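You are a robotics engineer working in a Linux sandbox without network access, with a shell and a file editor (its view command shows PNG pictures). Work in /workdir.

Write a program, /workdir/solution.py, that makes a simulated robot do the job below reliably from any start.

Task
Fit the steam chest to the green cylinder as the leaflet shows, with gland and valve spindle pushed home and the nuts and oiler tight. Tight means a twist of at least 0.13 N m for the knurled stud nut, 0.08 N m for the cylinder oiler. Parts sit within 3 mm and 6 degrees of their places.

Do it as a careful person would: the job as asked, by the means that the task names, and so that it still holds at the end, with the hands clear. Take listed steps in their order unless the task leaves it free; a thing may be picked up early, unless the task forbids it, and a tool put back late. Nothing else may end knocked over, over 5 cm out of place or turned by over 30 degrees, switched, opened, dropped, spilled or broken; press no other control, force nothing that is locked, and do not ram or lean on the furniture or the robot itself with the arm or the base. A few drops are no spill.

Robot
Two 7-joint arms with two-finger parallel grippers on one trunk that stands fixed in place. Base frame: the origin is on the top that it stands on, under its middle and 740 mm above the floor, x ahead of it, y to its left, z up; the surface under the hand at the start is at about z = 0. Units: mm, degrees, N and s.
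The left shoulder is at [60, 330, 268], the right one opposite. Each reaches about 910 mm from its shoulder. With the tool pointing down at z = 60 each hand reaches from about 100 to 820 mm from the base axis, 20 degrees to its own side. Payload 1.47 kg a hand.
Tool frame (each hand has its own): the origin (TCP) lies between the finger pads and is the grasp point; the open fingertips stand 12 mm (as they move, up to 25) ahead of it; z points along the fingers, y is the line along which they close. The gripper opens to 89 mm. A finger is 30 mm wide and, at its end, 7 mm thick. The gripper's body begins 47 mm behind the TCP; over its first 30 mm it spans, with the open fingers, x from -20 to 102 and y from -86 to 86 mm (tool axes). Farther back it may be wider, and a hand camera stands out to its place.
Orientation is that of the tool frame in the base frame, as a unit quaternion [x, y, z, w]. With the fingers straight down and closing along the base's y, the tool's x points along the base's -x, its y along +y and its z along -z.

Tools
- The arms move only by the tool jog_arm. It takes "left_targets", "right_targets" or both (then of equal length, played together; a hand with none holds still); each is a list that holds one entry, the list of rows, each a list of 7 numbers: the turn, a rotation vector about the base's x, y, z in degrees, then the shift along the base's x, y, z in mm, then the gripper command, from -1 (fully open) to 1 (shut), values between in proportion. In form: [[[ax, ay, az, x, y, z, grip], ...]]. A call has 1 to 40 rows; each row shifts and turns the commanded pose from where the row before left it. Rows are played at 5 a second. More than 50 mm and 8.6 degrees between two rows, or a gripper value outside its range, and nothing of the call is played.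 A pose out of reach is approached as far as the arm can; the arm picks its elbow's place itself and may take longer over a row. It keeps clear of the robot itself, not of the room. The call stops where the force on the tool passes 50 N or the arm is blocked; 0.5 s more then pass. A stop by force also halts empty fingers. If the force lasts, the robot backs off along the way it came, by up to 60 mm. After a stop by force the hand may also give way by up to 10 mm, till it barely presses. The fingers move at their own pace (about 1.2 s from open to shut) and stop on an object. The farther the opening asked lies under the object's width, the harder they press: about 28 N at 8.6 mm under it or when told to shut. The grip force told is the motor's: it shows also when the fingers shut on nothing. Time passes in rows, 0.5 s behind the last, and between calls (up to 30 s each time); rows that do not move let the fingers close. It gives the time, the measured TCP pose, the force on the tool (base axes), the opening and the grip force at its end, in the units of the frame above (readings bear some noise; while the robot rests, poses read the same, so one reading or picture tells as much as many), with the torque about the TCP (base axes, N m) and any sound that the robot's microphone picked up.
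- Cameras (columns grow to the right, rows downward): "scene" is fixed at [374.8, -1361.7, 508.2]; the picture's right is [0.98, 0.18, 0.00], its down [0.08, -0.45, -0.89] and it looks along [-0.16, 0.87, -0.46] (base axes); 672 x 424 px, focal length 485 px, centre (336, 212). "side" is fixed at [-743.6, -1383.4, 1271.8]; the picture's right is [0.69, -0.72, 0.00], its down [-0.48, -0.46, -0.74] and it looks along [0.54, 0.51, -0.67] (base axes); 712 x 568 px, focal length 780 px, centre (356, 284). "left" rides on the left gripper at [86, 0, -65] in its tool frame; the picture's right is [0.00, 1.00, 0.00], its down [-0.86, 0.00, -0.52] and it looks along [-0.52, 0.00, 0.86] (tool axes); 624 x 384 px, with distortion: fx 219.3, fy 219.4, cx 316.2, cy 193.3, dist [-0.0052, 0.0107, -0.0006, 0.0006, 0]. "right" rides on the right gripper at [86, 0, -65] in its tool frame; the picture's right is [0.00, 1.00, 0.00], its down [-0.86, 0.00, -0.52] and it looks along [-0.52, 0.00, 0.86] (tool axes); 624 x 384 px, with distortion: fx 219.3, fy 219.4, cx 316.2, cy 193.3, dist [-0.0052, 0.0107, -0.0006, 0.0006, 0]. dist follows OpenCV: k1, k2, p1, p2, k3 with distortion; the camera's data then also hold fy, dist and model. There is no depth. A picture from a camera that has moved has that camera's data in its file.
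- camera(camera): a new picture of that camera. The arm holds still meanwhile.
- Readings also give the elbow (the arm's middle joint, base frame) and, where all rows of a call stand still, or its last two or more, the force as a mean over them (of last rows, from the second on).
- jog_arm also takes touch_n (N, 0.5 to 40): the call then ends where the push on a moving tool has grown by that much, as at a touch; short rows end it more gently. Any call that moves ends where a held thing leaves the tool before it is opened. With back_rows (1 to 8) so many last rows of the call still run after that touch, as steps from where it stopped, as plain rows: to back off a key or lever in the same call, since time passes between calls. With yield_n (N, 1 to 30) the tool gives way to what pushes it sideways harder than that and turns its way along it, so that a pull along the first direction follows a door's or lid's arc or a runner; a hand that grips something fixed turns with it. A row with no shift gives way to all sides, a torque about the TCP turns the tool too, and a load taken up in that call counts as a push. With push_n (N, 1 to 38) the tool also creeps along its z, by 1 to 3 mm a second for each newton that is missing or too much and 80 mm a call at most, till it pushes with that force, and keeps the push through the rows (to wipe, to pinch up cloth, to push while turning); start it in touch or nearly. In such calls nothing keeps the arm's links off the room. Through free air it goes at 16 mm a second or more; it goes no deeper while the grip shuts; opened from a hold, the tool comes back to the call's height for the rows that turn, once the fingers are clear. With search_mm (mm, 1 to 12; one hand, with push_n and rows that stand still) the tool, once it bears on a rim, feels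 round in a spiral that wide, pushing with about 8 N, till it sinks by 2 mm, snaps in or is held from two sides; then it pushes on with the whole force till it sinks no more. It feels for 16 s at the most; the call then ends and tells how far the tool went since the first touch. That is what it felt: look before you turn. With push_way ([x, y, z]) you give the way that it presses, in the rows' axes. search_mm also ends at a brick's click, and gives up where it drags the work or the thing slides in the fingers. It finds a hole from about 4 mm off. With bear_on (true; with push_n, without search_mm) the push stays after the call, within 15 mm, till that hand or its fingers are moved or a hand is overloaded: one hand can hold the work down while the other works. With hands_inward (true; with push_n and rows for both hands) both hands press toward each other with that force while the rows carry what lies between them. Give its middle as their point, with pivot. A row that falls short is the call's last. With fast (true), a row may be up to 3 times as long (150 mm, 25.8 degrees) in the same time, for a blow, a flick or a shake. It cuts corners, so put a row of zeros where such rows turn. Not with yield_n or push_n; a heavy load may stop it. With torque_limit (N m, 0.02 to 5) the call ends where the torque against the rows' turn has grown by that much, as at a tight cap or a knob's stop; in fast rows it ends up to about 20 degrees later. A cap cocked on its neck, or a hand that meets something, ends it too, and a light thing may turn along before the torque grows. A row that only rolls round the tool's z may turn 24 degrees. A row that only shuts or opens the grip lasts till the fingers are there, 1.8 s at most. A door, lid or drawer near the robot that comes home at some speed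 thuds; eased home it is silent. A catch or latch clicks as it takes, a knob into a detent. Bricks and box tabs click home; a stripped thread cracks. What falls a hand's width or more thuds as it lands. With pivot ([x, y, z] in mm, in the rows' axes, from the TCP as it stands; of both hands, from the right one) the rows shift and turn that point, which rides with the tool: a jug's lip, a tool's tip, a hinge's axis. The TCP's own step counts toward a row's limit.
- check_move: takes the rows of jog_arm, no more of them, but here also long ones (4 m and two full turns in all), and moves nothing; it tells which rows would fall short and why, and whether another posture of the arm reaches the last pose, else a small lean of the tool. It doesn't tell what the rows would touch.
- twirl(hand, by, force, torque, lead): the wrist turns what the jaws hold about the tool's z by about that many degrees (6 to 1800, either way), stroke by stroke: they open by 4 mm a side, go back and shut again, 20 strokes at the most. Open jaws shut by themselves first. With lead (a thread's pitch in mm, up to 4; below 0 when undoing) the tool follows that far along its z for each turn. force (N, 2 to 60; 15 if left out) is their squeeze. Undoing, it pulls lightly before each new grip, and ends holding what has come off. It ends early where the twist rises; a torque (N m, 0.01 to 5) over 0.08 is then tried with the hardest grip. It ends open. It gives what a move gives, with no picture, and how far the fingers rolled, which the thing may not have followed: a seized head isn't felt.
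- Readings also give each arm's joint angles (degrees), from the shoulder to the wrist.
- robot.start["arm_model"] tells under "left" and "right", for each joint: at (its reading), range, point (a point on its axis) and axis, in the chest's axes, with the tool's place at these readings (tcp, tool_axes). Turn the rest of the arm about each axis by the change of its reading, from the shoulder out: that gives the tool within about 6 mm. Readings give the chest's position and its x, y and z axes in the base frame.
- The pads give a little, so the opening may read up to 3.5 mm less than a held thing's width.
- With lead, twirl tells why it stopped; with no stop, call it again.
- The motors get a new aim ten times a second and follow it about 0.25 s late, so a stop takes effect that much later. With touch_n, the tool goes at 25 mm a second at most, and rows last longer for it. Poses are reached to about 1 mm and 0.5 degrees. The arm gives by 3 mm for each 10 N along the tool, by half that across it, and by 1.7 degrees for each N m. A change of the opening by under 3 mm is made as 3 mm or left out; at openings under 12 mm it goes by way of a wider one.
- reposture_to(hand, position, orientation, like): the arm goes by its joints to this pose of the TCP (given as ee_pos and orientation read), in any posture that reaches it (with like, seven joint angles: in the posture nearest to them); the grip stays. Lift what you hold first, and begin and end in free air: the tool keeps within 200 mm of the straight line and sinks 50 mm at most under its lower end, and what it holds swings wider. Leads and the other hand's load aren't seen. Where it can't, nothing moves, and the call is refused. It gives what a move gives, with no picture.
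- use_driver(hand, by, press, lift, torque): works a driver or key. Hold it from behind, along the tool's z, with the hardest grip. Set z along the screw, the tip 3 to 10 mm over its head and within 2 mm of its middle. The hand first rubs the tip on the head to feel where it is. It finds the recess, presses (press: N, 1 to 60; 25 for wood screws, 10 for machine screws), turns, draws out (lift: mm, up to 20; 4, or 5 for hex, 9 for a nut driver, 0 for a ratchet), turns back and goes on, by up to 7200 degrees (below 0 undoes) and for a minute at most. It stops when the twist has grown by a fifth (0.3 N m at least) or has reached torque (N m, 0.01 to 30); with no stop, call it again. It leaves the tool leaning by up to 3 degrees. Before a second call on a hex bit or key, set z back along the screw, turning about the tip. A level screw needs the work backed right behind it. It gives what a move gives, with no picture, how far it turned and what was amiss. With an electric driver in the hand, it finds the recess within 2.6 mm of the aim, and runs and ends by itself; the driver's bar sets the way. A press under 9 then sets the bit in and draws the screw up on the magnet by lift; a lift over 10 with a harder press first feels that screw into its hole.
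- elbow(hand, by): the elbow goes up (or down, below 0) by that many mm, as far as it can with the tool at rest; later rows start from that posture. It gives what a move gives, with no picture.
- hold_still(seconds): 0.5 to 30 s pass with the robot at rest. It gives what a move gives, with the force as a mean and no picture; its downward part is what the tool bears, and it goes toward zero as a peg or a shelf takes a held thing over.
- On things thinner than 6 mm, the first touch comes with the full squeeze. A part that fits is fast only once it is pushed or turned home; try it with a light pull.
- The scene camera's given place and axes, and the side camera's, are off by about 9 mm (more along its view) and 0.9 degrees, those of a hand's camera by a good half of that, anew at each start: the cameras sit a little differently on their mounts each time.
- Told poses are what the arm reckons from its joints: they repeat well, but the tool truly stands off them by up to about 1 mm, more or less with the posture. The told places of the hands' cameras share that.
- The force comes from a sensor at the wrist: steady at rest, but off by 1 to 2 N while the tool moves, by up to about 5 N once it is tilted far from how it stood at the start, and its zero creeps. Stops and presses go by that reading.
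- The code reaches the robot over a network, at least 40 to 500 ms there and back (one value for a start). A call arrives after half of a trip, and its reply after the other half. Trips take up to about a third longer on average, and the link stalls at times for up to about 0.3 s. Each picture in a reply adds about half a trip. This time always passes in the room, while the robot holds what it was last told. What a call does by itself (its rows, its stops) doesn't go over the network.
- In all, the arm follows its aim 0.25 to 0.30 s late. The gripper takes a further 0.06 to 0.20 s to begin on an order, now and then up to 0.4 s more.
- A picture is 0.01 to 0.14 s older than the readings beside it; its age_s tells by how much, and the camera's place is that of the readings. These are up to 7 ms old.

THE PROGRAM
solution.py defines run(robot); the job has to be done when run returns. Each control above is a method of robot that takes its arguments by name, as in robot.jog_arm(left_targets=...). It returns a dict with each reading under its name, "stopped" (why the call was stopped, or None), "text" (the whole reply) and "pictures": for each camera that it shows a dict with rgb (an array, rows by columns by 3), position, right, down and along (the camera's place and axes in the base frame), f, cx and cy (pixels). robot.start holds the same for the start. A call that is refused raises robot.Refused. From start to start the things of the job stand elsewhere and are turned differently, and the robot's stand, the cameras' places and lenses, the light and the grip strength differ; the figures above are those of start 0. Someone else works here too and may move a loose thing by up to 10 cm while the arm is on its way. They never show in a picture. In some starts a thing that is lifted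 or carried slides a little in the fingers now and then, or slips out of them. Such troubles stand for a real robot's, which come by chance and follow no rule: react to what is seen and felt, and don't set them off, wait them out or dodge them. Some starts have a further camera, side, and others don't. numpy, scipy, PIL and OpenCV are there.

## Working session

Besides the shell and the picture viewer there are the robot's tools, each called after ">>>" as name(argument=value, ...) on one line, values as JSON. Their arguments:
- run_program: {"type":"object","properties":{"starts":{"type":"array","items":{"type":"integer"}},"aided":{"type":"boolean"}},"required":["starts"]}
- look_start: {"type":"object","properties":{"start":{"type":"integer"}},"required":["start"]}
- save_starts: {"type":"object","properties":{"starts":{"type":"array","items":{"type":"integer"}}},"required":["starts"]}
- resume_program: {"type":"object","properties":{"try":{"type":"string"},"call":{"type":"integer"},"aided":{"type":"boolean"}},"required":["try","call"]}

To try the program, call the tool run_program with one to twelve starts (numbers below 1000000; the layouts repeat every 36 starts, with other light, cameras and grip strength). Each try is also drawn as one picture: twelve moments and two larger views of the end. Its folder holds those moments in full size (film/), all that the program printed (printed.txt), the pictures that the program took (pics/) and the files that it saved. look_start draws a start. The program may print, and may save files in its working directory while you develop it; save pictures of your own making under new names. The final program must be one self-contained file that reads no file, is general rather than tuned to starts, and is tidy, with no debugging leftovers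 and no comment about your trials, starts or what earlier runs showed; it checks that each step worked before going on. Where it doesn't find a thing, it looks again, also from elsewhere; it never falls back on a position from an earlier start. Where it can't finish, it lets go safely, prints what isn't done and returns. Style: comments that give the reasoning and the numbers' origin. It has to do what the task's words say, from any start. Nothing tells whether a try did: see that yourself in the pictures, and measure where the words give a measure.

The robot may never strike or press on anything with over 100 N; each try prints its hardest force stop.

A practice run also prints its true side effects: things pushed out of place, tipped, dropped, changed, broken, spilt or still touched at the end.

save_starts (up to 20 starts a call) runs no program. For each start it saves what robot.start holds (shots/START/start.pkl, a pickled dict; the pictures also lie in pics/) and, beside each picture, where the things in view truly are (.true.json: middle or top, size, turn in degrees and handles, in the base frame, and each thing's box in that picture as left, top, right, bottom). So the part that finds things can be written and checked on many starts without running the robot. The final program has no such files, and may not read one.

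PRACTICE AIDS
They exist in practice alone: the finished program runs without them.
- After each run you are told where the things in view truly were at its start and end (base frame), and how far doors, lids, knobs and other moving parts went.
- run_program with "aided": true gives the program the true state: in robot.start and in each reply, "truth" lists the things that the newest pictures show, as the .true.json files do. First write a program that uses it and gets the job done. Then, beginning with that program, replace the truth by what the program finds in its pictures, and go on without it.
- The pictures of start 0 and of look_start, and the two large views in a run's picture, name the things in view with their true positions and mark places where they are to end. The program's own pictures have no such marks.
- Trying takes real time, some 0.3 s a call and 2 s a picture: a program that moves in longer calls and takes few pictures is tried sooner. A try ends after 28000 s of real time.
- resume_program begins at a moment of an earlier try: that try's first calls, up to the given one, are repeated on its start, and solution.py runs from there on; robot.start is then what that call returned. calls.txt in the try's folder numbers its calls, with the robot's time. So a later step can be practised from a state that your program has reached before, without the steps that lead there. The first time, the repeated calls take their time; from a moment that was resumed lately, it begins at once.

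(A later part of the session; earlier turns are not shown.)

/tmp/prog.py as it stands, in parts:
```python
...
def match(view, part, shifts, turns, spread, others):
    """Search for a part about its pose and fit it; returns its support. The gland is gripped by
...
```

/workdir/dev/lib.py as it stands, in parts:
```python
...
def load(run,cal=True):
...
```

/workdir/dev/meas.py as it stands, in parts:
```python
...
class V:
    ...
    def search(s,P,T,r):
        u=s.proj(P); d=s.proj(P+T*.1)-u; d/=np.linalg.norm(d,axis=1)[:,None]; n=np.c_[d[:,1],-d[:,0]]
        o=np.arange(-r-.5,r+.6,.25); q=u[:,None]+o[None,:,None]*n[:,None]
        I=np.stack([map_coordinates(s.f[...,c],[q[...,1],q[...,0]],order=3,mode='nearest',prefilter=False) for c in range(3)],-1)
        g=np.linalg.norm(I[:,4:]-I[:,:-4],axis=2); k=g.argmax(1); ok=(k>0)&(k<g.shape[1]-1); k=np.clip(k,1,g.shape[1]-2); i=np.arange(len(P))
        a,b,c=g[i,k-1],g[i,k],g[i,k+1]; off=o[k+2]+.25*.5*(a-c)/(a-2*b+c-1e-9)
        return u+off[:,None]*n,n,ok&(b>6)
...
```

View /workdir/dev/m.png

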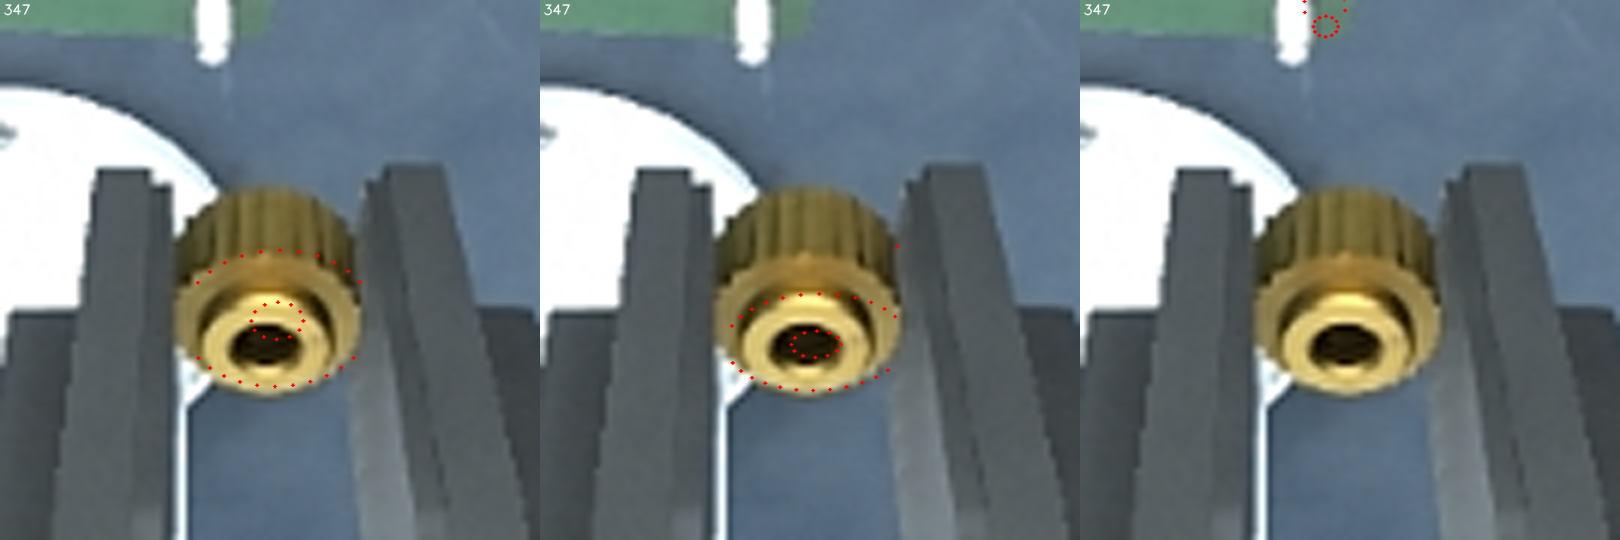

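```bash
cd /workdir; cat src/c_find.py
```

```text
# ------------------------------------------------------------------------------------------
# Finding the parts
# ------------------------------------------------------------------------------------------
COUNTS = {"cylinder": 1, "gasket": 2, "valve": 1, "chest": 1, "gland": 1, "spindle": 1,
          "cover": 1, "nut": 4, "oiler": 1}
KEY_COLOUR = {"cylinder": "steel", "gasket": "copper", "valve": "bronze", "chest": "steel",
              "gland": "brass", "spindle": "steel", "cover": "green", "nut": "brass",
              "oiler": "brass"}
STANDS = {"gasket": "rack", "spindle": "rest"}


def lying(kind, pitch=0, roll=0):
    """A part's pose when it lies on the mat, tipped that way."""
    at = pose(pitch=pitch, roll=roll)
    return moved(at, -apply(at, SHAPES[kind].corners)[:, 2].min() * Z)


# How each part can lie, and after how many degrees of yaw it looks the same again. The first
# way is the one in which it is laid out; it may come to lie in the others later.
RESTING = {
    "cylinder": [(pose(), 360)],
    "gasket": [(pose(20 * Z), 180), (pose(), 180)],
    "valve": [(pose(), 180), (lying("valve", roll=90), 360), (lying("valve", 90), 360),
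              (lying("valve", roll=180), 180)],
    "chest": [(pose(), 180), (lying("chest", roll=90), 360), (lying("chest", 90), 360)],
    "gland": [(lying("gland"), 360), (lying("gland", 90), 60)],
    "spindle": [(pose(25 * Z), 360), (lying("spindle", -2.5), 360)],
    "cover": [(pose(), 180), (lying("cover", roll=147), 360), (lying("cover", 160), 360),
              (lying("cover", 90), 360), (lying("cover", roll=90), 360)],
    "nut": [(pose(), 1), (lying("nut", 90), 180)],
    "oiler": [(lying("oiler", 86), 360), (pose(), 1), (lying("oiler", 147), 360)],
}


def scale(view, thing):
    """Pixels per millimetre at a thing."""
    return view.focal[0] / max(apply(inv(view.camera), thing.centre)[2], 30)


def silhouette(view, thing, unhidden, border):
    """A thing drawn on a cutout of the picture with a border of some millimetres: the colours'
    numbers, which of those pixels show, and the cutout's slices."""
    pixels = view.pixels(apply(thing.pose, thing.shape.corners))
    border = border * scale(view, thing) + 2
    low = np.clip(pixels.min(0) - border, 0, view.size - 1).astype(int)
    high = np.clip(pixels.max(0) + border, low + 1, view.size).astype(int)
    canvas = np.zeros((high - low)[::-1], np.uint8)
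    view.paint(thing, canvas, low)
    cutout = slice(low[1], high[1]), slice(low[0], high[0])
    return canvas, unhidden[cutout], cutout


def likeness(view, thing, unhidden):
    """How well a thing's colours fill its outline and end there, from 0 to 1. Small patches
    count for more than their area, as it is they that tell one end from the other."""
    canvas, shows, cutout = silhouette(view, thing, unhidden, 6)
    total, weights = 0.0, 1e-6
    for number, colour in enumerate(COLOURS[1:], 2):
        mine = shows & (canvas == number)
        if mine.any():
            seen, area = view.colours[colour][cutout], mine.sum()
            spilt = seen[shows & (canvas == 0)].sum() * (colour == KEY_COLOUR.get(thing.kind))
            total += np.sqrt(area) * seen[mine].sum() / (area + spilt)
            weights += np.sqrt(area)
    return float(total / weights)


def share_in_sight(view, thing, others):
    return view.shows(apply(thing.pose, thing.shape.skin[::3]), others).mean()


def on_our_mat(view, thing, unhidden):
    """The other kits on the bench and the leaflet's drawings have the same colours, but
    they are not surrounded by the blue mat."""
    canvas, shows, cutout = silhouette(view, thing, unhidden, 25)
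    around = shows & (canvas == 0)
    return around.any() and view.colours["mat"][cutout][around].mean() > 0.3


def blobs(view, colour, unhidden):
    """The middle and the area of each patch of a colour."""
    mask = ((view.colours[colour] > 0.4) & unhidden).astype(np.uint8)
    _, _, stats, middles = cv2.connectedComponentsWithStats(mask)
    return [(middle, area) for middle, area in zip(middles[1:], stats[1:, 4]) if area > 30]


def lay_on(view, thing, middle, unhidden):
    """Shift a thing along the bench until its key colour has its middle at a pixel. Returns
    the area that this colour then covers."""
    area = 0
    for _ in range(2):
        canvas, shows, cutout = silhouette(view, thing, unhidden, 0)
        rows, columns = np.nonzero(shows & (canvas == COLOURS.index(KEY_COLOUR[thing.kind]) + 1))
        area = len(rows)
        if area:
            now = columns.mean() + cutout[1].start, rows.mean() + cutout[0].start
            level = thing.centre[2]
            thing.pose = moved(thing.pose, view.on_level(middle, level) - view.on_level(now, level))
    return area


def nudge(view, thing, unhidden):
    """Shift and turn a thing for as long as its colours fit better."""
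    step, best = 0.08 * thing.shape.radius, likeness(view, thing, unhidden)
    for own_shift, yaw in ((X, 0), (Y, 0), (ORIGIN, 4), (X, 0), (Y, 0)):
        for sign in (-1, 1):
            for _ in range(5):
                shift = turn(heading(thing.pose[:, 0]) * Z) @ own_shift * step * sign
                trial = thing.at(pose(thing.centre + shift, sign * yaw) @ pose(-thing.centre)
                                 @ thing.pose)
                score = likeness(view, trial, unhidden)
                if score <= best:
                    break
                best, thing.pose = score, trial.pose


def sliding(thing, shift=2.0, degrees=3.0, rise=0.0):
    """The motions of a thing that rests on something level, in the form that fit_edges takes."""
    back, middle = thing.pose[:3, :3].T, thing.shape.middle
    up = back @ Z
    return np.array([np.r_[shift * back @ X, ORIGIN], np.r_[shift * back @ Y, ORIGIN],
                     np.r_[rise * up, ORIGIN],
                     np.r_[np.radians(degrees) * np.cross(middle, up), degrees * up]]).T


def sharpen(view, thing, others=()):
    """Take a thing's pose from where its colours put it to where its edges are."""
    pixel = 1 / scale(view, thing)
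    reach = 3 * pixel + 0.06 * thing.shape.radius
    for _ in range(3):      # again if the best place was at the rim of the range
        before = thing.centre
        view.scan(thing, lattice((X, reach, 0.75 * pixel), (Y, reach, 0.75 * pixel)),
                  lattice((Z, 9, 3)), others)
        if np.abs(thing.centre - before).max() < reach - pixel:
            break
    fit_edges([view], {thing: sliding(thing)}, others, reaches=(2, 1.5))


def stand_agrees(view, thing, known):
    """A gasket or the spindle lies raised if, and only if, there is wood under it."""
    if thing.kind not in STANDS:
        return True
    level = RESTING[thing.kind][0][0][2, 3]
    stand = Thing(STANDS[thing.kind], pose((*thing.pose[:2, 3], level), heading(thing.pose[:, 0])))
    return (likeness(view, stand, view.unhidden([thing, *known])) > 0.25) == on_stand(thing)


def on_stand(thing):
    return thing.kind in STANDS and 15 < thing.pose[2, 3] < 30


def perched(thing):
    """Whether a part lies on or against something other than the mat or its stand."""
    return not any(angle_between(thing.pose[2, :3], resting[2, :3]) < 1
                   and abs(thing.pose[2, 3] - resting[2, 3]) < 0.5
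                   for resting, _ in RESTING[thing.kind])


def find(view, kinds, known=(), as_laid_out=False):
    """The parts of these kinds that a view shows, other than the known things. A true match
    scores 1.3 to 1.9 for colours and edges together; chance matches stay below."""
    unhidden, found = view.unhidden(known), []
    patches = {colour: blobs(view, colour, unhidden) for colour in map(KEY_COLOUR.get, kinds)}
    for kind in kinds:
        for (middle, area), (way, (resting, period)) in itertools.product(
                patches[KEY_COLOUR[kind]], enumerate(RESTING[kind][:1 if as_laid_out else None])):
            centre = apply(resting, SHAPES[kind].middle)
            spot = view.on_level(middle, centre[2])
            tries = [Thing(kind, pose(spot, yaw) @ pose(-centre) @ resting)
                     for yaw in range(0, period, 8 if kind == "spindle" else 15)]
            if norm(spot - view.camera[:3, 3]) > 520 \
                    or not 0.35 < lay_on(view, tries[0], middle, unhidden) / area < 3.5:
                continue
            for thing in tries[1:]:
                lay_on(view, thing, middle, unhidden)
            tries.sort(key=lambda thing: -likeness(view, thing, unhidden))
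            if likeness(view, tries[0], unhidden) < 0.3 or not on_our_mat(view, tries[0], unhidden):
                continue
            # The colours of the likeliest may fit nearly as well when turned; the edges decide.
            turned = [t for t in tries if norm(difference(t.pose, tries[0].pose)[1]) > 50]
            for thing in [tries[0]] + turned[:1]:
                nudge(view, thing, unhidden)
                sharpen(view, thing, known)
                colours, edges = likeness(view, thing, unhidden), view.support(thing, known)
                thing.score = colours + edges - 0.05 * (way > 0)
                if thing.score > 1.1 and edges > 0.35 and stand_agrees(view, thing, known) \
                        and share_in_sight(view, thing, known) > 0.6:
                    found.append(thing)
    return best_apart(found)


def overlap(a, b):
    """Whether one thing's middle lies within the other, or within 8 mm of it."""
    def within(thing, point):
        own, corners = apply(inv(thing.pose), point), thing.shape.corners
        return (own > corners.min(0) - 8).all() and (own < corners.max(0) + 8).all()
    return within(a, np.r_[b.centre[:2], a.centre[2]]) or within(b, np.r_[a.centre[:2], b.centre[2]])


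def best_apart(things):
    """Of things that claim the same spot, only the one with the best score. A piece of a large
    part can pass for a small part, so size counts too."""
    kept = []
    for thing in sorted(things, key=lambda t: -t.score - 0.004 * t.shape.radius):
        if not any(overlap(thing, other) for other in kept):
            kept.append(thing)
    return kept


def large_patches(mask, area):
    """Those patches of a mask that cover more than so many pixels."""
    _, labels, stats, _ = cv2.connectedComponentsWithStats(mask.astype(np.uint8))
    return (labels > 0) & (stats[labels, 4] > area)


def evidence(view, kind, known):
    """For each colour's number, how much each pixel speaks for an unknown thing of that colour,
    rather than for the mat or a known thing. A known thing may hide it, so it counts less."""
    canvas = np.zeros(view.rgb.shape[:2], np.uint8)
    for thing in sorted(known, key=lambda t: t.centre[2]):
        if apply(inv(view.camera), thing.centre)[2] > 0:
            view.paint(thing, canvas)
    seen = np.array([view.colours["mat"], np.maximum(view.colours["steel"], 0.5)]
                    + [view.colours[colour] for colour in COLOURS[1:]], np.float32)
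    expected = np.max([cv2.dilate((canvas == number).astype(np.uint8), np.ones((3, 3))) * picture
                       for number, picture in enumerate(seen)], 0)
    gain = np.maximum(seen - expected - 0.15, np.where(canvas > 0, -0.25, -0.8))
    if kind == "spindle":
        # It has no colour to tell it from the robot or the leaflet, but they are much larger.
        pale = cv2.dilate(gain[COLOURS.index("steel") + 1] * (canvas == 0), np.ones((5, 5)))
        gain[:, large_patches(pale > 0.2, 3500)] = -0.25
    return (gain * (view.unhidden() & view.inside(np.indices(view.size).T))).astype(np.float32)


def look_up(view, gain, numbers, points):
    column, row = np.moveaxis(np.clip(view.pixels(points) + 0.5, 0, view.size - 1).astype(int), -1, 0)
    return gain[numbers, row, column]


def likely_places(views, gains, shape, around, ground):
    """The four places within 180 mm where the views agree best on an unexplained patch of a
    shape's size, in each of its main colours, and where there is something for it to lie on."""
    places = lattice((X, 180, 6), (Y, 180, 6), (Z, 78, 6)) + (*around[:2], 82)
    places = places[places[:, 2] < ground.height(places, 25) + min(shape.radius + 5, 50)]
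    numbers = np.flatnonzero(np.bincount(shape.surface[2]) > 0.1 * len(shape.surface[2]))
    votes = np.zeros(len(places))
    for view, gain in zip(views, gains):
        blur = 0.4 * shape.radius * view.focal[0] / 220
        patches = np.array([cv2.GaussianBlur(g, (0, 0), blur) - cv2.GaussianBlur(g, (0, 0), 3 * blur)
                            for g in np.maximum(gain[numbers], 0)])
        vote = look_up(view, patches, np.arange(len(numbers))[:, None], places)
        votes += np.sqrt(np.maximum(vote, 0)).prod(0) ** (1 / len(numbers))
    chosen = []
    for _ in range(4):
        chosen.append(places[votes.argmax()])
        votes[norm(places - chosen[-1], axis=1) < shape.radius + 10] = 0
    return np.array(chosen)


def colour_fit(views, gains, shape, rotations, centres):
    """For many poses at once: the evidence that the shape covers, per usual area of it."""
    points, normals, numbers, shown = shape.surface
    points = (points - shape.middle) @ rotations.transpose(0, 2, 1) + centres[:, None]
    total = 0
    for view, gain in zip(views, gains):
        eye = unit(np.einsum("hji,hj->hi", rotations, view.camera[:3, 3] - centres))
        areas = np.maximum(eye @ normals.T, 0) * shown[(eye @ DIRECTIONS.T).argmax(1)]
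        total += 4 * (areas * look_up(view, gain, numbers, points)).mean(1)
    return total / len(views)


def evolve(views, gains, shape, rotations, place, axes):
    """Start from each rotation near a place, and improve the best 12 of these poses by random
    changes that grow smaller, turning about the given axes only. Returns those poses and their
    colour_fit, the best first."""
    rng, kept, brood = np.random.default_rng(0), 12, 24
    size = 2 + 0.12 * shape.radius
    centres = place + size * rng.normal(size=(len(rotations), 3))
    best = np.argsort(-colour_fit(views, gains, shape, rotations, centres))[:kept]
    for spread in np.geomspace(1, 0.1, 14):
        shifts, turns = spread * rng.normal(size=(2, kept * brood, 3)) \
            * (np.arange(kept * brood) % brood > 0)[:, None]
        centres = centres[best].repeat(brood, 0) + 0.7 * size * shifts
        rotations = Rotation.from_rotvec(12 * turns * axes, degrees=True).as_matrix() \
            @ rotations[best].repeat(brood, 0)
        scores = colour_fit(views, gains, shape, rotations, centres)
        best = scores.reshape(kept, brood).argmax(1) + brood * np.arange(kept)
    return [(rigid(rotations[i], centres[i]) @ pose(-shape.middle), scores[i])
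            for i in sorted(best, key=lambda i: -scores[i])]


def plainest(kind, at):
    """Of the poses in which a part looks the same, the one that is nearest to how it is laid out."""
    if kind in ("gasket", "chest", "nut") and at[2, 2] < -0.1:
        at = at @ pose(2 * SHAPES[kind].middle, roll=180)
    if kind in ("nut", "oiler") and at[2, 2] < 0.999:
        return pose(at[:3, 3], heading(at[:, 2]), angle_between(at[:3, 2], Z))
    if kind == "spindle":
        return pose(at[:3, 3], heading(at[:, 0]), angle_between(at[:3, 0], Z) - 90)
    return at


def make_out(views, kind, around, known):
    """Find a part that may have fallen anyhow, from views from several sides; None if they
    don't show it. It is taken to lie in one of its usual ways unless another fits clearly better."""
    shape, gains, found = SHAPES[kind], [evidence(view, kind, known) for view in views], []
    searches = [(np.array([turn(yaw * Z) @ at[:3, :3] for yaw in range(360)]), Z)
                for at in {at[2, :3].tobytes(): at for at, _ in RESTING[kind]}.values()]
    searches.append((Rotation.random(2000, random_state=0).as_matrix(), X + Y + Z))
    places = likely_places(views, gains, shape, around, Ground(known))
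    for place, (rotations, axes) in itertools.product(places, searches):
        level, tried = axes is Z, []
        for at, colours in evolve(views, gains, shape, rotations, place, axes):
            if len(tried) < (2 if level else 4) and colours > 0.1 and all(
                    norm(np.r_[difference(at, other)]) > 12 for other in tried):
                tried.append(at)
                thing = Thing(kind, plainest(kind, at))
                fit_edges(views, {thing: sliding(thing, rise=2) if level else [2, 2, 2, 4, 4, 4]},
                          known, reaches=(5, 4, 3, 2, 1.5))
                thing.pose = plainest(kind, thing.pose)
                for resting, _ in RESTING[kind] if level else ():
                    drop = thing.pose[2, 3] - resting[2, 3]
                    if angle_between(thing.pose[2, :3], resting[2, :3]) < 1 and -6 < drop < 2.5:
                        thing.pose = moved(thing.pose, -drop * Z)
                edges = np.mean(sorted(view.support(thing, known) for view in views)[-2:])
                colours = colour_fit(views, gains, shape, thing.pose[None, :3, :3],
                                     thing.centre[None])[0]
                thing.score = edges + colours + 0.08 * level + 0.08 * (not perched(thing))
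                thing.detail = (edges, colours, level)
                if edges > 0.4 and colours > 0.1 and apply(thing.pose, shape.corners)[:, 2].min() > -4:
                    found.append(thing)
    make_out.found = found
    return max(found, key=lambda thing: thing.score, default=None)


def rod_end(views, cylinder):
    """1 if the piston rod is at the cylinder's +x end, -1 if at the other, 0 if the views can't
    tell. It leaves the end cover through a brass nut; each view of that counts for up to 1."""
    nut = np.array(list(itertools.product((60, 63, 66), (-5, 0, 5), (47, 51))))
    votes = sum(end * view.sample("brass", apply(cylinder.pose, nut * (end, 1, 1))).sum() / len(nut)
                for view in views for end in (-1, 1))
    return int(np.sign(votes)) if abs(votes) > 0.8 else 0


def bore_end(view, chest, others=()):
    """1 if the view shows the chest's bore at its +x end, -1 if at the other, 0 if it can't
    tell. The bore is a grey patch, 12.4 mm wide, in one of the two green end faces."""
    eye = apply(inv(chest.pose), view.camera[:3, 3])
    end = int(np.sign(eye[0]))
    middle = np.array([end * PLATE[0], 0, 13])
    bore, beside = (apply(chest.pose, [middle + (0, y, z) for y in ys for z in (-2, 0, 2)])
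                    for ys in ((-3, 0, 3), (-16, -13, 13, 16)))
    height = 12.4 * end * unit(eye - middle)[0] * scale(view, chest)
    if height < 4 or not view.shows(np.vstack([bore, beside]),
                                    [other for other in others if other is not chest]).all():
        return 0
    bore, beside = view.sample("green", bore).mean(), view.sample("green", beside).mean()
    return 0 if beside < 0.8 else end if bore < 0.4 else -end if bore > 0.9 else 0


def map_the_rest(views, things):
    """Heights, on Ground's grid, of what stands on the bench besides the known things.

    Whatever no view shows as bare mat is an obstacle. The large pale ones are leaflets, which
    lean back from their front edge and rise by 1.4 mm for each millimetre. The others are
    pieces of other kits, about 30 mm high."""
    cell = 5
    grid = np.moveaxis(np.indices(Ground.SIZE // cell), 0, -1) * cell + Ground.CORNER + cell / 2
    points = np.dstack([grid, np.zeros(grid.shape[:2])])
    looked_at, blue, green, pale = np.zeros((4, *grid.shape[:2]), np.uint8)
    for view in views:
        pixels = view.pixels(points)
        column, row = np.moveaxis(np.clip(pixels.round().astype(int), 0, view.size - 1), -1, 0)
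        shows = view.inside(pixels) & view.unhidden()[row, column] \
            & (norm(points - view.camera[:3, 3], axis=2) < 640)
        looked_at |= shows
        for seen, colour in ((blue, "mat"), (green, "green"), (pale, "steel")):
            mask = cv2.erode((view.colours[colour] > 0.4).astype(np.uint8), np.ones((3, 3)))
            seen |= shows & large_patches(mask, 1500)[row, column]
    known = (Ground(things).height(points) > 0).astype(np.uint8)
    # Closing by 100 mm bridges the drawings; opening by as much leaves nothing but leaflets.
    paper = cv2.morphologyEx(pale & ~blue & ~known & (grid[..., 0] > 280), cv2.MORPH_CLOSE,
                             np.ones((21, 21))) & ~blue
    paper = cv2.morphologyEx(paper, cv2.MORPH_OPEN, np.ones((15, 21)))
    heights = np.minimum(1.4 * cell * np.cumsum(np.maximum.accumulate(paper), 0), 200)
    # A part also hides a strip of mat beside it, which is no obstacle.
    pieces = looked_at & ~blue & ~green & ~cv2.dilate(known, np.ones((11, 11)))
    pieces = cv2.morphologyEx(pieces, cv2.MORPH_OPEN, np.ones((3, 3))) * (grid[..., 0] > 0)
    heights = np.maximum(cv2.dilate(heights, np.ones((3, 3))), 30 * pieces)
    return np.kron(heights, np.ones((cell, cell))).astype(np.float32)
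```

```bash
cd /workdir; cat src/a_shapes.py
```

```text
"""Fit the steam chest to the green cylinder, as the leaflet shows.

Leaflet order: gasket, slide valve, chest (bore on the piston rod's side), gland, valve
spindle, second gasket, cover, four nuts, oiler.

Everything is found with the two hand cameras. Colour proposes where a part lies; its edges,
matched to a model of the part, give its pose. Units are mm, degrees, N and N m.
"""
import collections
import functools
import heapq
import itertools

import cv2
import numpy as np
from scipy.ndimage import map_coordinates
from scipy.spatial import ConvexHull
from scipy.spatial.transform import Rotation

# ------------------------------------------------------------------------------------------
# Poses, as 4 x 4 matrices
# ------------------------------------------------------------------------------------------
X, Y, Z = np.eye(3)
ORIGIN = np.zeros(3)
inv = np.linalg.inv
norm = np.linalg.norm


def rigid(rotation, xyz):
    m = np.eye(4)
    m[:3, :3], m[:3, 3] = rotation, xyz
    return m


def turn(degrees):
    """The rotation matrix of a rotation vector."""
    return cv2.Rodrigues(np.radians(np.asarray(degrees, float)))[0]


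def pose(xyz=(0, 0, 0), yaw=0, pitch=0, roll=0):
    return rigid(turn(yaw * Z) @ turn(pitch * Y) @ turn(roll * X), xyz)


def apply(m, points):
    return np.asarray(points, float) @ m[:3, :3].T + m[:3, 3]


def moved(m, shift=(0, 0, 0), degrees=(0, 0, 0)):
    """A pose shifted, and turned about its own origin, both in the base's axes."""
    return rigid(turn(degrees) @ m[:3, :3], m[:3, 3] + shift)


def difference(a, b):
    """The shift and the rotation vector that take pose a to pose b."""
    rotation = Rotation.from_matrix(b[:3, :3] @ a[:3, :3].T)
    return b[:3, 3] - a[:3, 3], rotation.as_rotvec(degrees=True)


def angle_between(a, b):
    return np.degrees(np.arccos(np.clip(a @ b / (norm(a) * norm(b)), -1, 1)))


def heading(vector):
    return np.degrees(np.arctan2(vector[1], vector[0]))


def wrap(degrees):
    return (degrees + 180) % 360 - 180


def unit(vectors):
    return vectors / np.maximum(norm(vectors, axis=-1, keepdims=True), 1e-9)


# ------------------------------------------------------------------------------------------
# Shapes
# ------------------------------------------------------------------------------------------
COLOURS = [None, "green", "steel", "brass", "copper", "bronze", "wood"]
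DIRECTIONS = Rotation.random(200, random_state=0).apply(Z)


class Shape:
    """A thing's geometry: convex solids (what it fills, hides and looks like, listed from
    the bottom up), sharp edges, and turned surfaces, whose outline depends on the viewer."""

    def __init__(self):
        self.solids = []                # (colour, corners, bounding planes)
        self.edges = np.zeros((0, 6))   # a point on an edge, and the edge's direction there
        self.turned = np.zeros((0, 8))  # a point on an axis, the axis, the radius, its slope
        self.underside = self.edges     # edges that only count when seen from below the top
        self.thickness = 0              # of a thin plate, whose edges have it on their left

    def solid(self, colour, corners):
        corners = np.array(corners, float)
        planes = np.unique(ConvexHull(corners).equations.round(5), axis=0)
        self.solids.append((colour, corners, planes))

    def box(self, colour, xs, ys, zs):
        self.solid(colour, list(itertools.product(xs, ys, zs)))

    def frame(self, colour, outer, inner, zs):
        """A plate with a window; outer and inner are half lengths and half widths."""
        for s in (-1, 1):
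            self.box(colour, (-outer[0], outer[0]), (s * inner[1], s * outer[1]), zs)
            self.box(colour, (s * inner[0], s * outer[0]), (-inner[1], inner[1]), zs)

    @staticmethod
    def spokes(axis, count):
        a = 2 * np.pi * np.arange(count)[:, None] / count
        return np.cos(a) * Y + np.sin(a) * np.cross(axis, Y)

    def lathe(self, colour, origin, axis, profile, sides=12, outlined=True):
        """A turned solid about x or z; the profile lists (place along the axis, radius)."""
        for (s0, r0), (s1, r1) in zip(profile, profile[1:]):
            self.solid(colour, np.vstack([origin + s * axis + r * self.spokes(axis, sides)
                                          for s, r in ((s0, r0), (s1, r1))]))
            if outlined:
                rows = [[*(origin + (s0 + (s1 - s0) * t) * axis), *axis, r0 + (r1 - r0) * t,
                         (r1 - r0) / (s1 - s0)] for t in self.stations(s1 - s0, 2.5)]
                self.turned = np.vstack([self.turned, rows])

    @staticmethod
    def stations(length, spacing):
        count = max(1, int(abs(length) / spacing))
        return (np.arange(count) + 0.5) / count

    def line(self, a, b, spacing=2.5):
        a, b = np.array(a, float), np.array(b, float)
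        rows = [[*(a + (b - a) * t), *unit(b - a)] for t in self.stations(norm(b - a), spacing)]
        self.edges = np.vstack([self.edges, rows])

    def rectangle(self, centre, a, b, corner=1.0, spacing=4, sense=1):
        """A level outline of half sizes a and b, less its rounded corners. A hole's outline
        runs the other way round."""
        for out, way, length in ((a * X, Y, b), (b * Y, -X, a), (-a * X, -Y, b), (-b * Y, X, a)):
            half = sense * (length - corner) * way
            self.line(centre + out - half, centre + out + half, spacing)

    def circle(self, centre, axis, radius, count=12):
        out = self.spokes(axis, count)
        self.edges = np.vstack([self.edges, np.c_[centre + radius * out, np.cross(axis, out)]])

    def repeat_edges_underneath(self):
        self.underside = self.edges * (1, 1, 0, 1, 1, 1)

    def corners(self):
        return np.vstack([corners for _, corners, _ in self.solids])

    def spans(self):
        """Each solid's rows in corners."""
        ends = np.cumsum([0] + [len(corners) for _, corners, _ in self.solids])
        return [slice(a, b) for a, b in zip(ends, ends[1:])]

    def middle(self):
        return (self.corners.min(0) + self.corners.max(0)) / 2

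    def radius(self):
        return norm(self.corners - self.middle, axis=1).max()

    def skin(self):
        """Points along the solids' edges and diagonals, 4 mm apart (more on long ones)."""
        points = [self.corners]
        for _, corners, _ in self.solids:
            pairs = {pair for face in ConvexHull(corners).simplices
                     for pair in itertools.combinations(sorted(face), 2)}
            for a, b in (corners[list(pair)] for pair in pairs):
                t = self.stations(norm(b - a), max(4, norm(b - a) / 12))
                points.append(a + (b - a) * t[:, None])
        return np.unique(np.vstack(points).round(1), axis=0)

    def surface(self):
        """Points scattered evenly over the outside: their places, normals and colours' numbers,
        and for each of the DIRECTIONS, which of them show from there."""
        rng = np.random.default_rng(0)
        hulls = [(COLOURS.index(colour) + 1, ConvexHull(c)) for colour, c, _ in self.solids]
        numbers, faces, normals = map(np.array, zip(*(
            (number, hull.points[face], plane[:3]) for number, hull in hulls
            for face, plane in zip(hull.simplices, hull.equations))))
        areas = norm(np.cross(faces[:, 1] - faces[:, 0], faces[:, 2] - faces[:, 0]), axis=1)
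        chosen = np.searchsorted(np.cumsum(areas), self.stations(400, 1) * areas.sum())
        points = np.einsum("nc,ncx->nx", rng.dirichlet((1, 1, 1), len(chosen)), faces[chosen])
        shown = np.array([~self.hides(self.middle + 250 * way, points + 0.3 * normals[chosen], 0)
                          for way in DIRECTIONS])
        outside = shown.any(0)
        return points[outside], normals[chosen][outside], numbers[chosen][outside], shown[:, outside]

    def outline(self, eye):
        """Points and directions of all edges, hidden or not, for a viewer at eye."""
        centre, axis = self.turned[:, :3], self.turned[:, 3:6]
        radius, slope = self.turned[:, 6:7], self.turned[:, 7:]
        along = ((eye - centre) * axis).sum(1, keepdims=True)
        across = eye - centre - along * axis
        # The line of sight grazes a cone where the cosine from the viewer's side is this.
        cosine = (radius + slope * along) / np.maximum(norm(across, axis=1, keepdims=True), 1e-6)
        grazed = np.abs(cosine[:, 0]) < 0.95
        sine = np.sqrt(np.maximum(1 - cosine ** 2, 0))
        rows = [self.edges.copy()]
        if self.thickness:
            # Where a thin wall faces the viewer, the plate ends at its lower edge.
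            facing = ((eye - self.edges[:, :3]) * np.cross(self.edges[:, 3:], Z)).sum(1) > 0
            rows[0][facing, 2] -= self.thickness
        if eye[2] < self.edges[:, 2].max():
            rows.append(self.underside)
        for s in (-1, 1):
            out = cosine * unit(across) + s * sine * np.cross(axis, unit(across))
            rows.append(np.c_[centre + radius * out, unit(axis + slope * out)][grazed])
        rows = np.vstack(rows)
        return rows[:, :3], rows[:, 3:]

    def hides(self, eye, points, grow):
        """Which points lie behind the shape, seen from eye, with the shape grown by grow."""
        hidden = np.zeros(len(points), bool)
        for _, _, planes in self.solids:
            outside = planes[:, :3] @ eye + planes[:, 3] - grow
            rate = (points - eye) @ planes[:, :3].T
            rate[np.abs(rate) < 1e-9] = 1e-9
            crossing = -outside / rate
            enters = np.where(rate < 0, crossing, 0).max(1)
            leaves = np.where(rate > 0, crossing, 1).min(1)
            hidden |= np.maximum(enters, 0) < np.minimum(leaves, 1)
        return hidden


# The sizes below were measured in close pictures of the parts (where polished round ones look
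# up to 1 mm thinner than they are). Each part's x is the way that the piston rod points once
# it is fitted, and its z is then up.
STUDS = [np.array([x, y, 0.0]) for x, y in ((40, 21.5), (-40, -21.5), (40, -21.5), (-40, 21.5))]
STUD_TOP = 130
SHOULDER = 113          # where a stud's thread ends, and a plate can hang
PLATE = (48, 29)        # half length and half width of the gaskets, the chest and the cover


def cylinder_shape():
    s = Shape()
    s.box("green", (-60, 60), (-50, 50), (0, 8))
    s.lathe("green", 45 * Z, X, [(-52, 32), (52, 32)], outlined=False)
    for end in (-1, 1):
        s.lathe(None, 45 * Z, X, [(52 * end, 30), (57 * end, 30)], outlined=False)
    s.lathe("brass", 45 * Z, X, [(57, 8), (69, 8)], outlined=False)
    s.lathe("steel", 45 * Z, X, [(69, 4), (100, 4)])
    s.box("green", (-49, 49), (-30, 30), (45, 77))
    s.box("steel", (-49, 49), (-30, 30), (77, 78))
    s.rectangle((0, 0, 78), 49, 30, corner=4)
    for x, half in ((-11, 1.55), (0, 3.2), (11, 1.55)):      # the steam ports
        s.rectangle((x, 0, 78), half, 10, spacing=3)
    for stud in STUDS:
        s.lathe(None, stud, Z, [(78, 2.45), (STUD_TOP - 2, 2.5)], sides=8)
        s.circle(stud + STUD_TOP * Z, Z, 1.5)
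    return s


def plate_edges(s, z):
    s.rectangle((0, 0, z), *PLATE, corner=5)
    for stud in STUDS:
        s.circle(stud + z * Z, -Z, 3.2, 12)


def gasket_shape():
    s = Shape()
    s.frame("copper", PLATE, (32, 15), (0, 2))
    plate_edges(s, 2)
    s.rectangle((0, 0, 2), 32.1, 15.15, sense=-1)
    s.thickness = 2
    return s


def valve_shape():
    s = Shape()
    s.box("bronze", (-15, 15), (-14, 14), (0, 11))
    for side in (-1, 1):
        s.box("bronze", (-15, 15), (4 * side, 14 * side), (11, 22))
        x, y, low, high = 14.8, 13.8 * side, 0.2, 21.8      # its bevels draw the outline in
        s.line((-13, y, high), (13, y, high))
        s.line((-11, 4 * side, high), (11, 4 * side, high))
        s.line((x * side, -13, low), (x * side, 13, low))
        s.line((-13, y, low), (13, y, low))
        for end in (-x, x):
            s.line((end, 7 * side, high), (end, 13 * side, high), 2)
            s.line((end, y, 2), (end, y, 20), 4)
    return s


def chest_shape():
    s = Shape()
    for colour, zs in (("steel", (0, 0.5)), ("green", (0.5, 25)), ("steel", (25, 26))):
        s.frame(colour, PLATE, (32, 15), zs)
    plate_edges(s, 26)
    s.rectangle((0, 0, 26), 32, 15)
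    s.repeat_edges_underneath()
    return s


def gland_shape():
    """The origin is on the axis, at the shoulder between the spigot and the hexagon."""
    s = Shape()
    s.lathe("brass", ORIGIN, X, [(-12, 4.6), (-10, 5.6), (0, 5.6)])
    s.lathe("brass", ORIGIN, X, [(0, 11.5), (13.4, 11.5)], sides=6, outlined=False)
    corners = 11.5 * s.spokes(X, 6)
    for a, b in zip(corners, np.roll(corners, 1, 0)):
        s.line(a + X, a + 12.4 * X)
        s.line(a, b)
        s.line(a + 13.4 * X, b + 13.4 * X)
    s.circle(-12 * X, X, 4.6)
    s.circle(13.4 * X, X, 3.3)
    return s


def spindle_shape():
    """The origin is on the axis, where the rod meets the head."""
    s = Shape()
    s.lathe("steel", ORIGIN, X, [(-103, 0.6), (-97, 2.8), (0, 2.8)], sides=8)
    head = [(0, 5.9), (1.4, 7.4), (23.6, 7.4), (25, 5.9)]
    s.lathe("steel", ORIGIN, X, head[:3])
    s.lathe(None, ORIGIN, X, head[2:])          # the end face mirrors the room
    for x, radius in head:
        s.circle(x * X, X, radius, 20)
    s.circle(-103 * X, X, 0.6, 8)
    return s


def cover_shape():
    s = Shape()
    s.box("green", (-PLATE[0], PLATE[0]), (-PLATE[1], PLATE[1]), (0, 8))
    s.lathe("green", ORIGIN, Z, [(8, 10), (16, 10)], outlined=False)
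    s.lathe("brass", ORIGIN, Z, [(16, 3), (25, 3)], sides=8)
    plate_edges(s, 8)
    s.repeat_edges_underneath()
    return s


def nut_shape():
    s = Shape()
    s.lathe("brass", ORIGIN, Z, [(0, 8.8), (12, 8.8)], sides=16)
    s.circle(12 * Z, Z, 8.8, 32)
    s.circle(12 * Z, Z, 2.4, 12)
    s.repeat_edges_underneath()
    return s


def oiler_shape():
    """The origin is at the end of the stem, which screws on to the cover's nipple."""
    s = Shape()
    s.lathe("brass", ORIGIN, Z, [(0, 6), (9.7, 6), (13.8, 11.8), (27, 11.8)])
    s.lathe("brass", ORIGIN, Z, [(27, 13), (31, 13), (34, 4)])
    s.lathe("brass", ORIGIN, Z, [(34, 2.75), (38, 2.75)], sides=8)
    for z, radius, count in ((0, 6, 16), (13.8, 11.8, 24), (31, 13, 24), (38, 2.75, 8)):
        s.circle(z * Z, Z, radius, count)
    return s


def rack_shape():
    """One gasket's half of the wooden rack, in that gasket's frame."""
    s = Shape()
    s.box("wood", (-38, 38), (-48, 48), (-20, -12))
    for side in (-1, 1):
        s.box("wood", (21 * side, 31 * side), (-48, 48), (-12, 0))
    return s


def rest_shape():
    """The wooden rest, in the frame of the spindle that lies on it."""
    s = Shape()
    s.box("wood", (-93, 7), (-17.5, 17.5), (-25, -15))
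    for x in (-78.5, -7.5):
        s.box("wood", (x - 3, x + 3), (-9, 9), (-15, 2))
    return s


SHAPES = {"cylinder": cylinder_shape(), "gasket": gasket_shape(), "valve": valve_shape(),
          "chest": chest_shape(), "gland": gland_shape(), "spindle": spindle_shape(),
          "cover": cover_shape(), "nut": nut_shape(), "oiler": oiler_shape(),
          "rack": rack_shape(), "rest": rest_shape()}

FULL_OPENING = 89


def tip_reach(opening):
    """How far the fingertips stand ahead of the TCP: they swing on 55 mm links, and are
    12 mm ahead when fully open and 25 mm at the most."""
    return np.sqrt(55 ** 2 - (opening / 2 - 9) ** 2) - 30


@functools.lru_cache(maxsize=None)
def hand_shape(opening, whole=True):
    """The hand in its tool frame; unless whole, only what its own camera can see of it."""
    s = Shape()
    half, tip = opening / 2, tip_reach(opening)
    knuckle = (half + 55 - 0.14 * opening, -35 - 0.37 * opening)
    link = [(half, tip - 42), (half + 17, tip - 42), knuckle, (50, -95), (half / 2, -50)]
    for side in (-1, 1):
        s.box(None, (-15, 15), (side * half, side * (half + 7)), (tip - 42, tip))
        s.box(None, (-12, 12), (side * (half + 7), side * (half + 14)), (tip - 42, tip - 8))
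        s.solid(None, [(x, side * y, z) for x in (-15, 15) for y, z in link])
    s.solid(None, [(side * x, y, z) for side in (-1, 1) for y in (-52, 52)
                   for x, z in ((21, -47), (30, -77), (40, -170))])
    if whole:
        s.box(None, (74, 108), (-24, 24), (-100, -60))      # the camera
        s.box(None, (-63, -35), (-20, 20), (-122, -82))     # a box opposite it
        s.lathe(None, ORIGIN, Z, [(-200, 50), (-170, 46)], sides=8, outlined=False)
        # The forearm ends 76 mm beside the tool's axis, on a side that the robot chooses.
        s.lathe(None, ORIGIN, Z, [(-295, 100), (-247, 125), (-200, 100)], outlined=False)
    return s


class Thing:
    def __init__(self, kind, at, shape=None):
        self.kind, self.pose = kind, at
        self.shape = shape or SHAPES[kind]
        self.score = 0.0        # how well it matched the pictures in which it was found
        self.lost = False       # then the pose only tells where it was last known to be
        self.stand = None       # the wood on which it was laid out, until it is taken off
        self.failed_grips = []  # an arm and a tool pose each
        self.shoved = ORIGIN    # the way that it was last pushed
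        self.step = None        # once it is fitted: the step of the leaflet

    @property
    def centre(self):
        return apply(self.pose, self.shape.middle)

    def at(self, other_pose):
        return Thing(self.kind, other_pose, self.shape)
```

```bash
cd /workdir; cat > /tmp/c2.py <<'E'
import glob,pickle,re,os,collections
N={'gasket':'copper gasket','valve':'slide valve','chest':'steam chest','gland':'brass gland','spindle':'valve spindle','cover':'chest cover','nut':'knurled stud nut','oiler':'cylinder oiler'}
lifts=collections.Counter()
for run in sorted(glob.glob('runs/*')):
    f=run+'/log.txt'
    if not os.path.exists(f): continue
    L=open(f).read().split('\n'); n=0; last=''
    for l in L:
        m=re.match(r'(\d+) ',l)
        if m: n=int(m[1]); last=l if 'jog' in l else last
        m=re.search(r'SETBACK the (\w+) slipped',l)
        if m:
            vs=sorted(glob.glob(run+'/v*.pkl')); vs=[v for v in vs if int(v[-8:-4])>n][:3]; seen=set()
            for v in vs:
                for t in pickle.load(open(v,'rb'))['truth'] or []:
                    if t['name']==N[m[1]]: seen.add((tuple(t['centre']),t['tilt']))
            p=re.search(r'\[([^\]]*)\] e',last); p=p and [float(x) for x in p[1].split()][:3]
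            s=sorted(seen,key=lambda s:(s[1]<10,(s[0][0]-p[0])**2+(s[0][1]-p[1])**2))[:1] if p else seen
            print(run[5:],n,m[1],p,s,'thud' in last)
E
python /tmp/c2.py
```

```text
038_start20 109 chest [197.8, 112.0, 151.7] [((156.0, 133.0, 13.0), 0)] False
038_start5 58 gasket [316.5, 286.8, 68.8] [((313.0, 291.0, 21.0), 0)] False
042_start20 60 gasket [296.6, 15.7, 160.9] [((300.0, 18.0, 106.0), 35)] False
042_start20 205 gasket [400.8, 230.3, 69.0] [] False
042_start8 206 gasket [352.9, 212.3, 68.0] [((361.0, 228.0, 21.0), 0)] False
044_start5 133 chest [332.8, 107.0, 171.9] [((372.0, 142.0, 13.0), 0)] True
045_start13 110 chest [253.4, 21.3, 171.6] [((246.0, 37.0, 13.0), 0)] True
045_start13 1377 oiler [377.2, -346.5, 57.6] [((373.0, -373.0, 12.0), 86)] False
045_start15 138 chest [280.9, -366.7, 191.5] [((327.0, -415.0, 24.0), 166)] False
045_start20 169 gland [316.9, -374.1, 54.7] [((335.0, -373.0, 10.0), 0)] False
045_start3 467 gland [225.2, -562.0, 70.6] [((242.0, -587.0, 13.0), 90)] False
045_start5 85 valve [283.9, 153.9, 113.0] [((255.0, 183.0, 11.0), 0)] False
045_start8 170 gland [431.9, -284.9, 57.7] [((418.0, -301.0, 10.0), 60)] False
048_start33 61 oiler [127.0, -241.1, 64.1] [((128.0, -254.0, 12.0), 86)] False
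051_start19 90 gasket [295.1, -18.7, 171.5] [((292.0, 13.0, 53.0), 28)] True
053_start11 428 cover [380.7, -306.0, 55.1] [] False
053_start11 549 nut [386.2, -294.4, 59.8] [] False
054_start11 92 nut [317.4, -371.1, 60.9] [((313.0, -368.0, 6.0), 0)] False
054_start23 93 nut [380.8, -285.2, 59.1] [((380.0, -285.0, 6.0), 0)] False
054_start34 61 nut [305.3, -212.0, 137.5] [((229.0, -255.0, 6.0), 180)] True
060_start1081 86 valve [233.8, 316.9, 65.1] [((217.0, 322.0, 11.0), 0)] False
060_start1085 372 nut [273.8, 54.5, 197.2] [((-389.0, 40.0, -730.0), 90)] True
060_start1092 122 chest [278.1, -187.4, 112.5] [((242.0, -185.0, 13.0), 0)] False
060_start1092 297 nut [344.1, -497.7, 61.0] [((372.0, -492.0, 6.0), 180)] False
060_start1092 319 nut [371.4, -492.2, 59.0] [((378.0, -493.0, 6.0), 180)] False
060_start1094 244 cover [359.3, 14.5, 168.5] [((388.0, 21.0, 13.0), 0)] True
060_start1094 270 cover [319.1, -25.3, 167.5] [((456.0, 160.0, 12.0), 146)] True
```

```bash
cd /workdir; awk '/===== 9 nut 2/{f=1} f' runs/060_start1085/log.txt | grep -v " check " | cut -c1-220 | sed -n '1,50p'
```

```text
===== 9 nut 2 cpu 71 real 1156
359 838s jog_a r 1  [273.8 -17.8 196.1 169.7  -0.1  -0.2] e [0.1 0.1 0. ] F [-0.6, -1.0, -0.1] T [0.15, -0.1, 0.01] w 31.8 J7 52.1 el 555  
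361 840s jog_a r 6  [139.8  21.6  81.6 149.1   0.2   0.2] e [-0.8  0.1 -0.4] F [-0.5, -0.8, -0.3] T [0.11, -0.08, 0.02] w 31.8 J7 90.2 el 555  
362 camera right
364 842s jog_a r 1  [139.8  18.8  82.1 142.1   0.2   0.2] e [ 0.1 -0.3  0.1] F [-0.7, -0.9, -0.1] T [0.12, -0.1, 0.02] w 31.8 J7 95.3 el 554  
   # grasp nut (array([-0.64, -0.77,  0.  ]), 17.6)  [139.75  19.05  27.   142.     0.     0.  ] 0.0
365 846s jog_a r 14 {'touch_n': 6} [139.1  19.1  27.2 142.2  -0.1   0.1] e [-0.6  0.   0.2] F [-0.3, -1.0, -0.1] T [0.15, -0.05, 0.02] w 31.8 J7 96.4 el 550  
366 848s jog_a r 1  [139.4  19.1  27.3 142.2  -0.1   0.1] e [-0.2  0.   0.3] F [-0.3, -1.3, 0.1] T [0.15, -0.04, 0.02] w 17.8 J7 96.4 el 550  
367 849s jog_a r 2  [139.8  19.2  33.2 142.1  -0.1   0.1] e [0.2 0.1 0.2] F [-0.3, -0.7, -0.3] T [0.09, -0.06, 0.01] w 17.8 J7 98.6 el 553  
368 850s jog_a r 4  [139.7  19.   59.3 142.2  -0.2  -0.1] e [ 0.1 -0.1  0.3] F [-0.4, -0.7, -0.3] T [0.09, -0.07, 0.01] w 17.8 J7 102.1 el 558  
370 853s jog_a r 7  [260.2  96.6 197.2 110.   -0.1   0.1] e [ 0.3 -0.1  1. ] F [-0.5, -0.5, -0.5] T [0.07, -0.08, 0.01] w 17.8 J7 141.2 el 557  
371 camera right
   # assembly [295.61  14.23  -0.22 -90.49  -0.     0.  ] 0.79 113
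372 855s jog_a r 3  [273.8  54.5 197.2 109.5   0.1   0.1] e [0.7 0.2 0.8] F [-0.8, -0.8, -0.4] T [0.1, -0.12, 0.01] w 0.0 J7 122.4 el 560 stopped in row 3 (right hand): the held thing left the tool; the commanded pose is
   # SETBACK the nut slipped out of the fingers
===== 9 nut 2 cpu 73 real 1176
374 857s jog_a r 3  [297.5  21.4 232.8 125.1  -0.1  -0.1] e [-0.6 -0.4  0. ] F [-0.8, -1.1, -0.2] T [0.14, -0.14, 0.02] w 69.9 J7 98.6 el 557  ['heard: thud, thud']
375 camera right
   # assembly [296.58  14.11   0.49 -90.5   -0.02  -0.01] 0.71 341
377 864s jog_a r 24  [252.4  86.5 232.6 -55.1   0.1  -0.2] e [ 0.2 -0.9 -0.2] F [-0.5, -1.3, -0.1] T [0.19, -0.08, 0.01] w 88.8 J7 -61.6 el 562  
378 camera right
380 868s jog_a r 12  [ 307.8   76.7  232.7 -145.1    0.2   -0.1] e [-0.1 -0.8 -0.1] F [-0.9, -1.3, 0.1] T [0.18, -0.15, 0.02] w 88.8 J7 24.7 el 560  
381 camera right
   # make_out nut None
383 878s jog_a r 20  [235.3  61.1  90.3  -9.9   0.1   0.1] e [-0.5 -0.4  0.3] F [-0.7, -1.3, 0.2] T [0.19, -0.12, 0.02] w 88.8 J7 -98.7 el 555  
384 camera right
386 885s jog_a r 26  [315.   46.4 155.5 169.8  -0.    0.2] e [ 0.5 -1.2 -0.1] F [-0.9, -0.8, 0.2] T [0.11, -0.14, 0.02] w 88.8 J7 68.1 el 558  
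387 camera right
389 889s jog_a r 14  [282.2  93.6 138.8 -99.8  -0.    0.2] e [ 0.1 -0.4  0.1] F [-0.5, -1.2, 0.1] T [0.18, -0.08, 0.02] w 88.8 J7 -10.2 el 548  
390 camera right
   # make_out nut None
392 901s jog_a r 28  [ 159.7 -690.3  300.5  120.1   -0.    -0.2] e [-0.3 -0.3  0.5] F [-0.8, -1.0, 0.4] T [0.15, -0.12, 0.01] w 88.8 J7 -6.8 el 557  
394 907s jog_a l 20  [219.8 114.4 209.9 -90.2 -20.3   0.1] e [-0.2 -0.6 -0.1] F [-0.4, -1.1, 0.4] T [0.16, -0.05, -0.01] w 88.8 J7 123.7 el 501  
395 camera left
397 910s jog_a l 10  [221.3 345.7 209.5 -90.  -19.9   0.3] e [ 1.3  0.7 -0.5] F [0.1, -1.1, 0.6] T [0.15, 0.01, 0.01] w 88.8 J7 90.4 el 397  
398 camera left
400 914s jog_a l 10  [219.6 575.4 209.5 -90.1 -19.9  -0. ] e [-0.4  0.4 -0.5] F [-0.3, -1.3, 0.2] T [0.19, -0.04, 0.0] w 88.8 J7 57.0 el 496  
401 camera left
403 917s jog_a l 5  [ 160.2  689.7  300.6 -120.     0.1   -0.2] e [ 0.2 -0.3  0.6] F [0.2, -0.4, 0.2] T [0.09, 0.02, 0.0] w 88.8 J7 1.9 el 546  
405 922s jog_a r 20  [ 220.5 -116.2  210.8   90.1  -20.     0.4] e [ 0.5 -1.2  0.8] F [-0.4, -1.1, -0.5] T [0.13, -0.06, 0.04] w 88.8 J7 107.6 el 428  
406 camera right
408 927s jog_a r 10  [ 219.5 -345.7  209.9   90.   -20.1    0.1] e [-0.5 -0.7 -0.1] F [-0.6, -1.4, -0.4] T [0.18, -0.09, 0.06] w 88.8 J7 77.4 el 361  
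409 camera right
411 931s jog_a r 10  [ 220.6 -574.8  210.1   90.   -20.1    0.1] e [0.6 0.2 0.1] F [-0.2, -1.4, -0.3] T [0.17, -0.04, 0.04] w 88.8 J7 44.5 el 495  
412 camera right
   # SETBACK the nut is not where it was
===== 9 nut 2 cpu 94 real 1253
414 950s jog_a r 33  [236.1  68.2 233.8 -20.    0.   -0.2] e [-1.5 -0.1  0.3] F [-0.7, -0.8, -0.1] T [0.1, -0.1, 0.02] w 88.8 J7 -94.8 el 565  
415 camera right
   # assembly [295.36  14.73   0.5  -90.82   0.01  -0.06] 0.81 283
```

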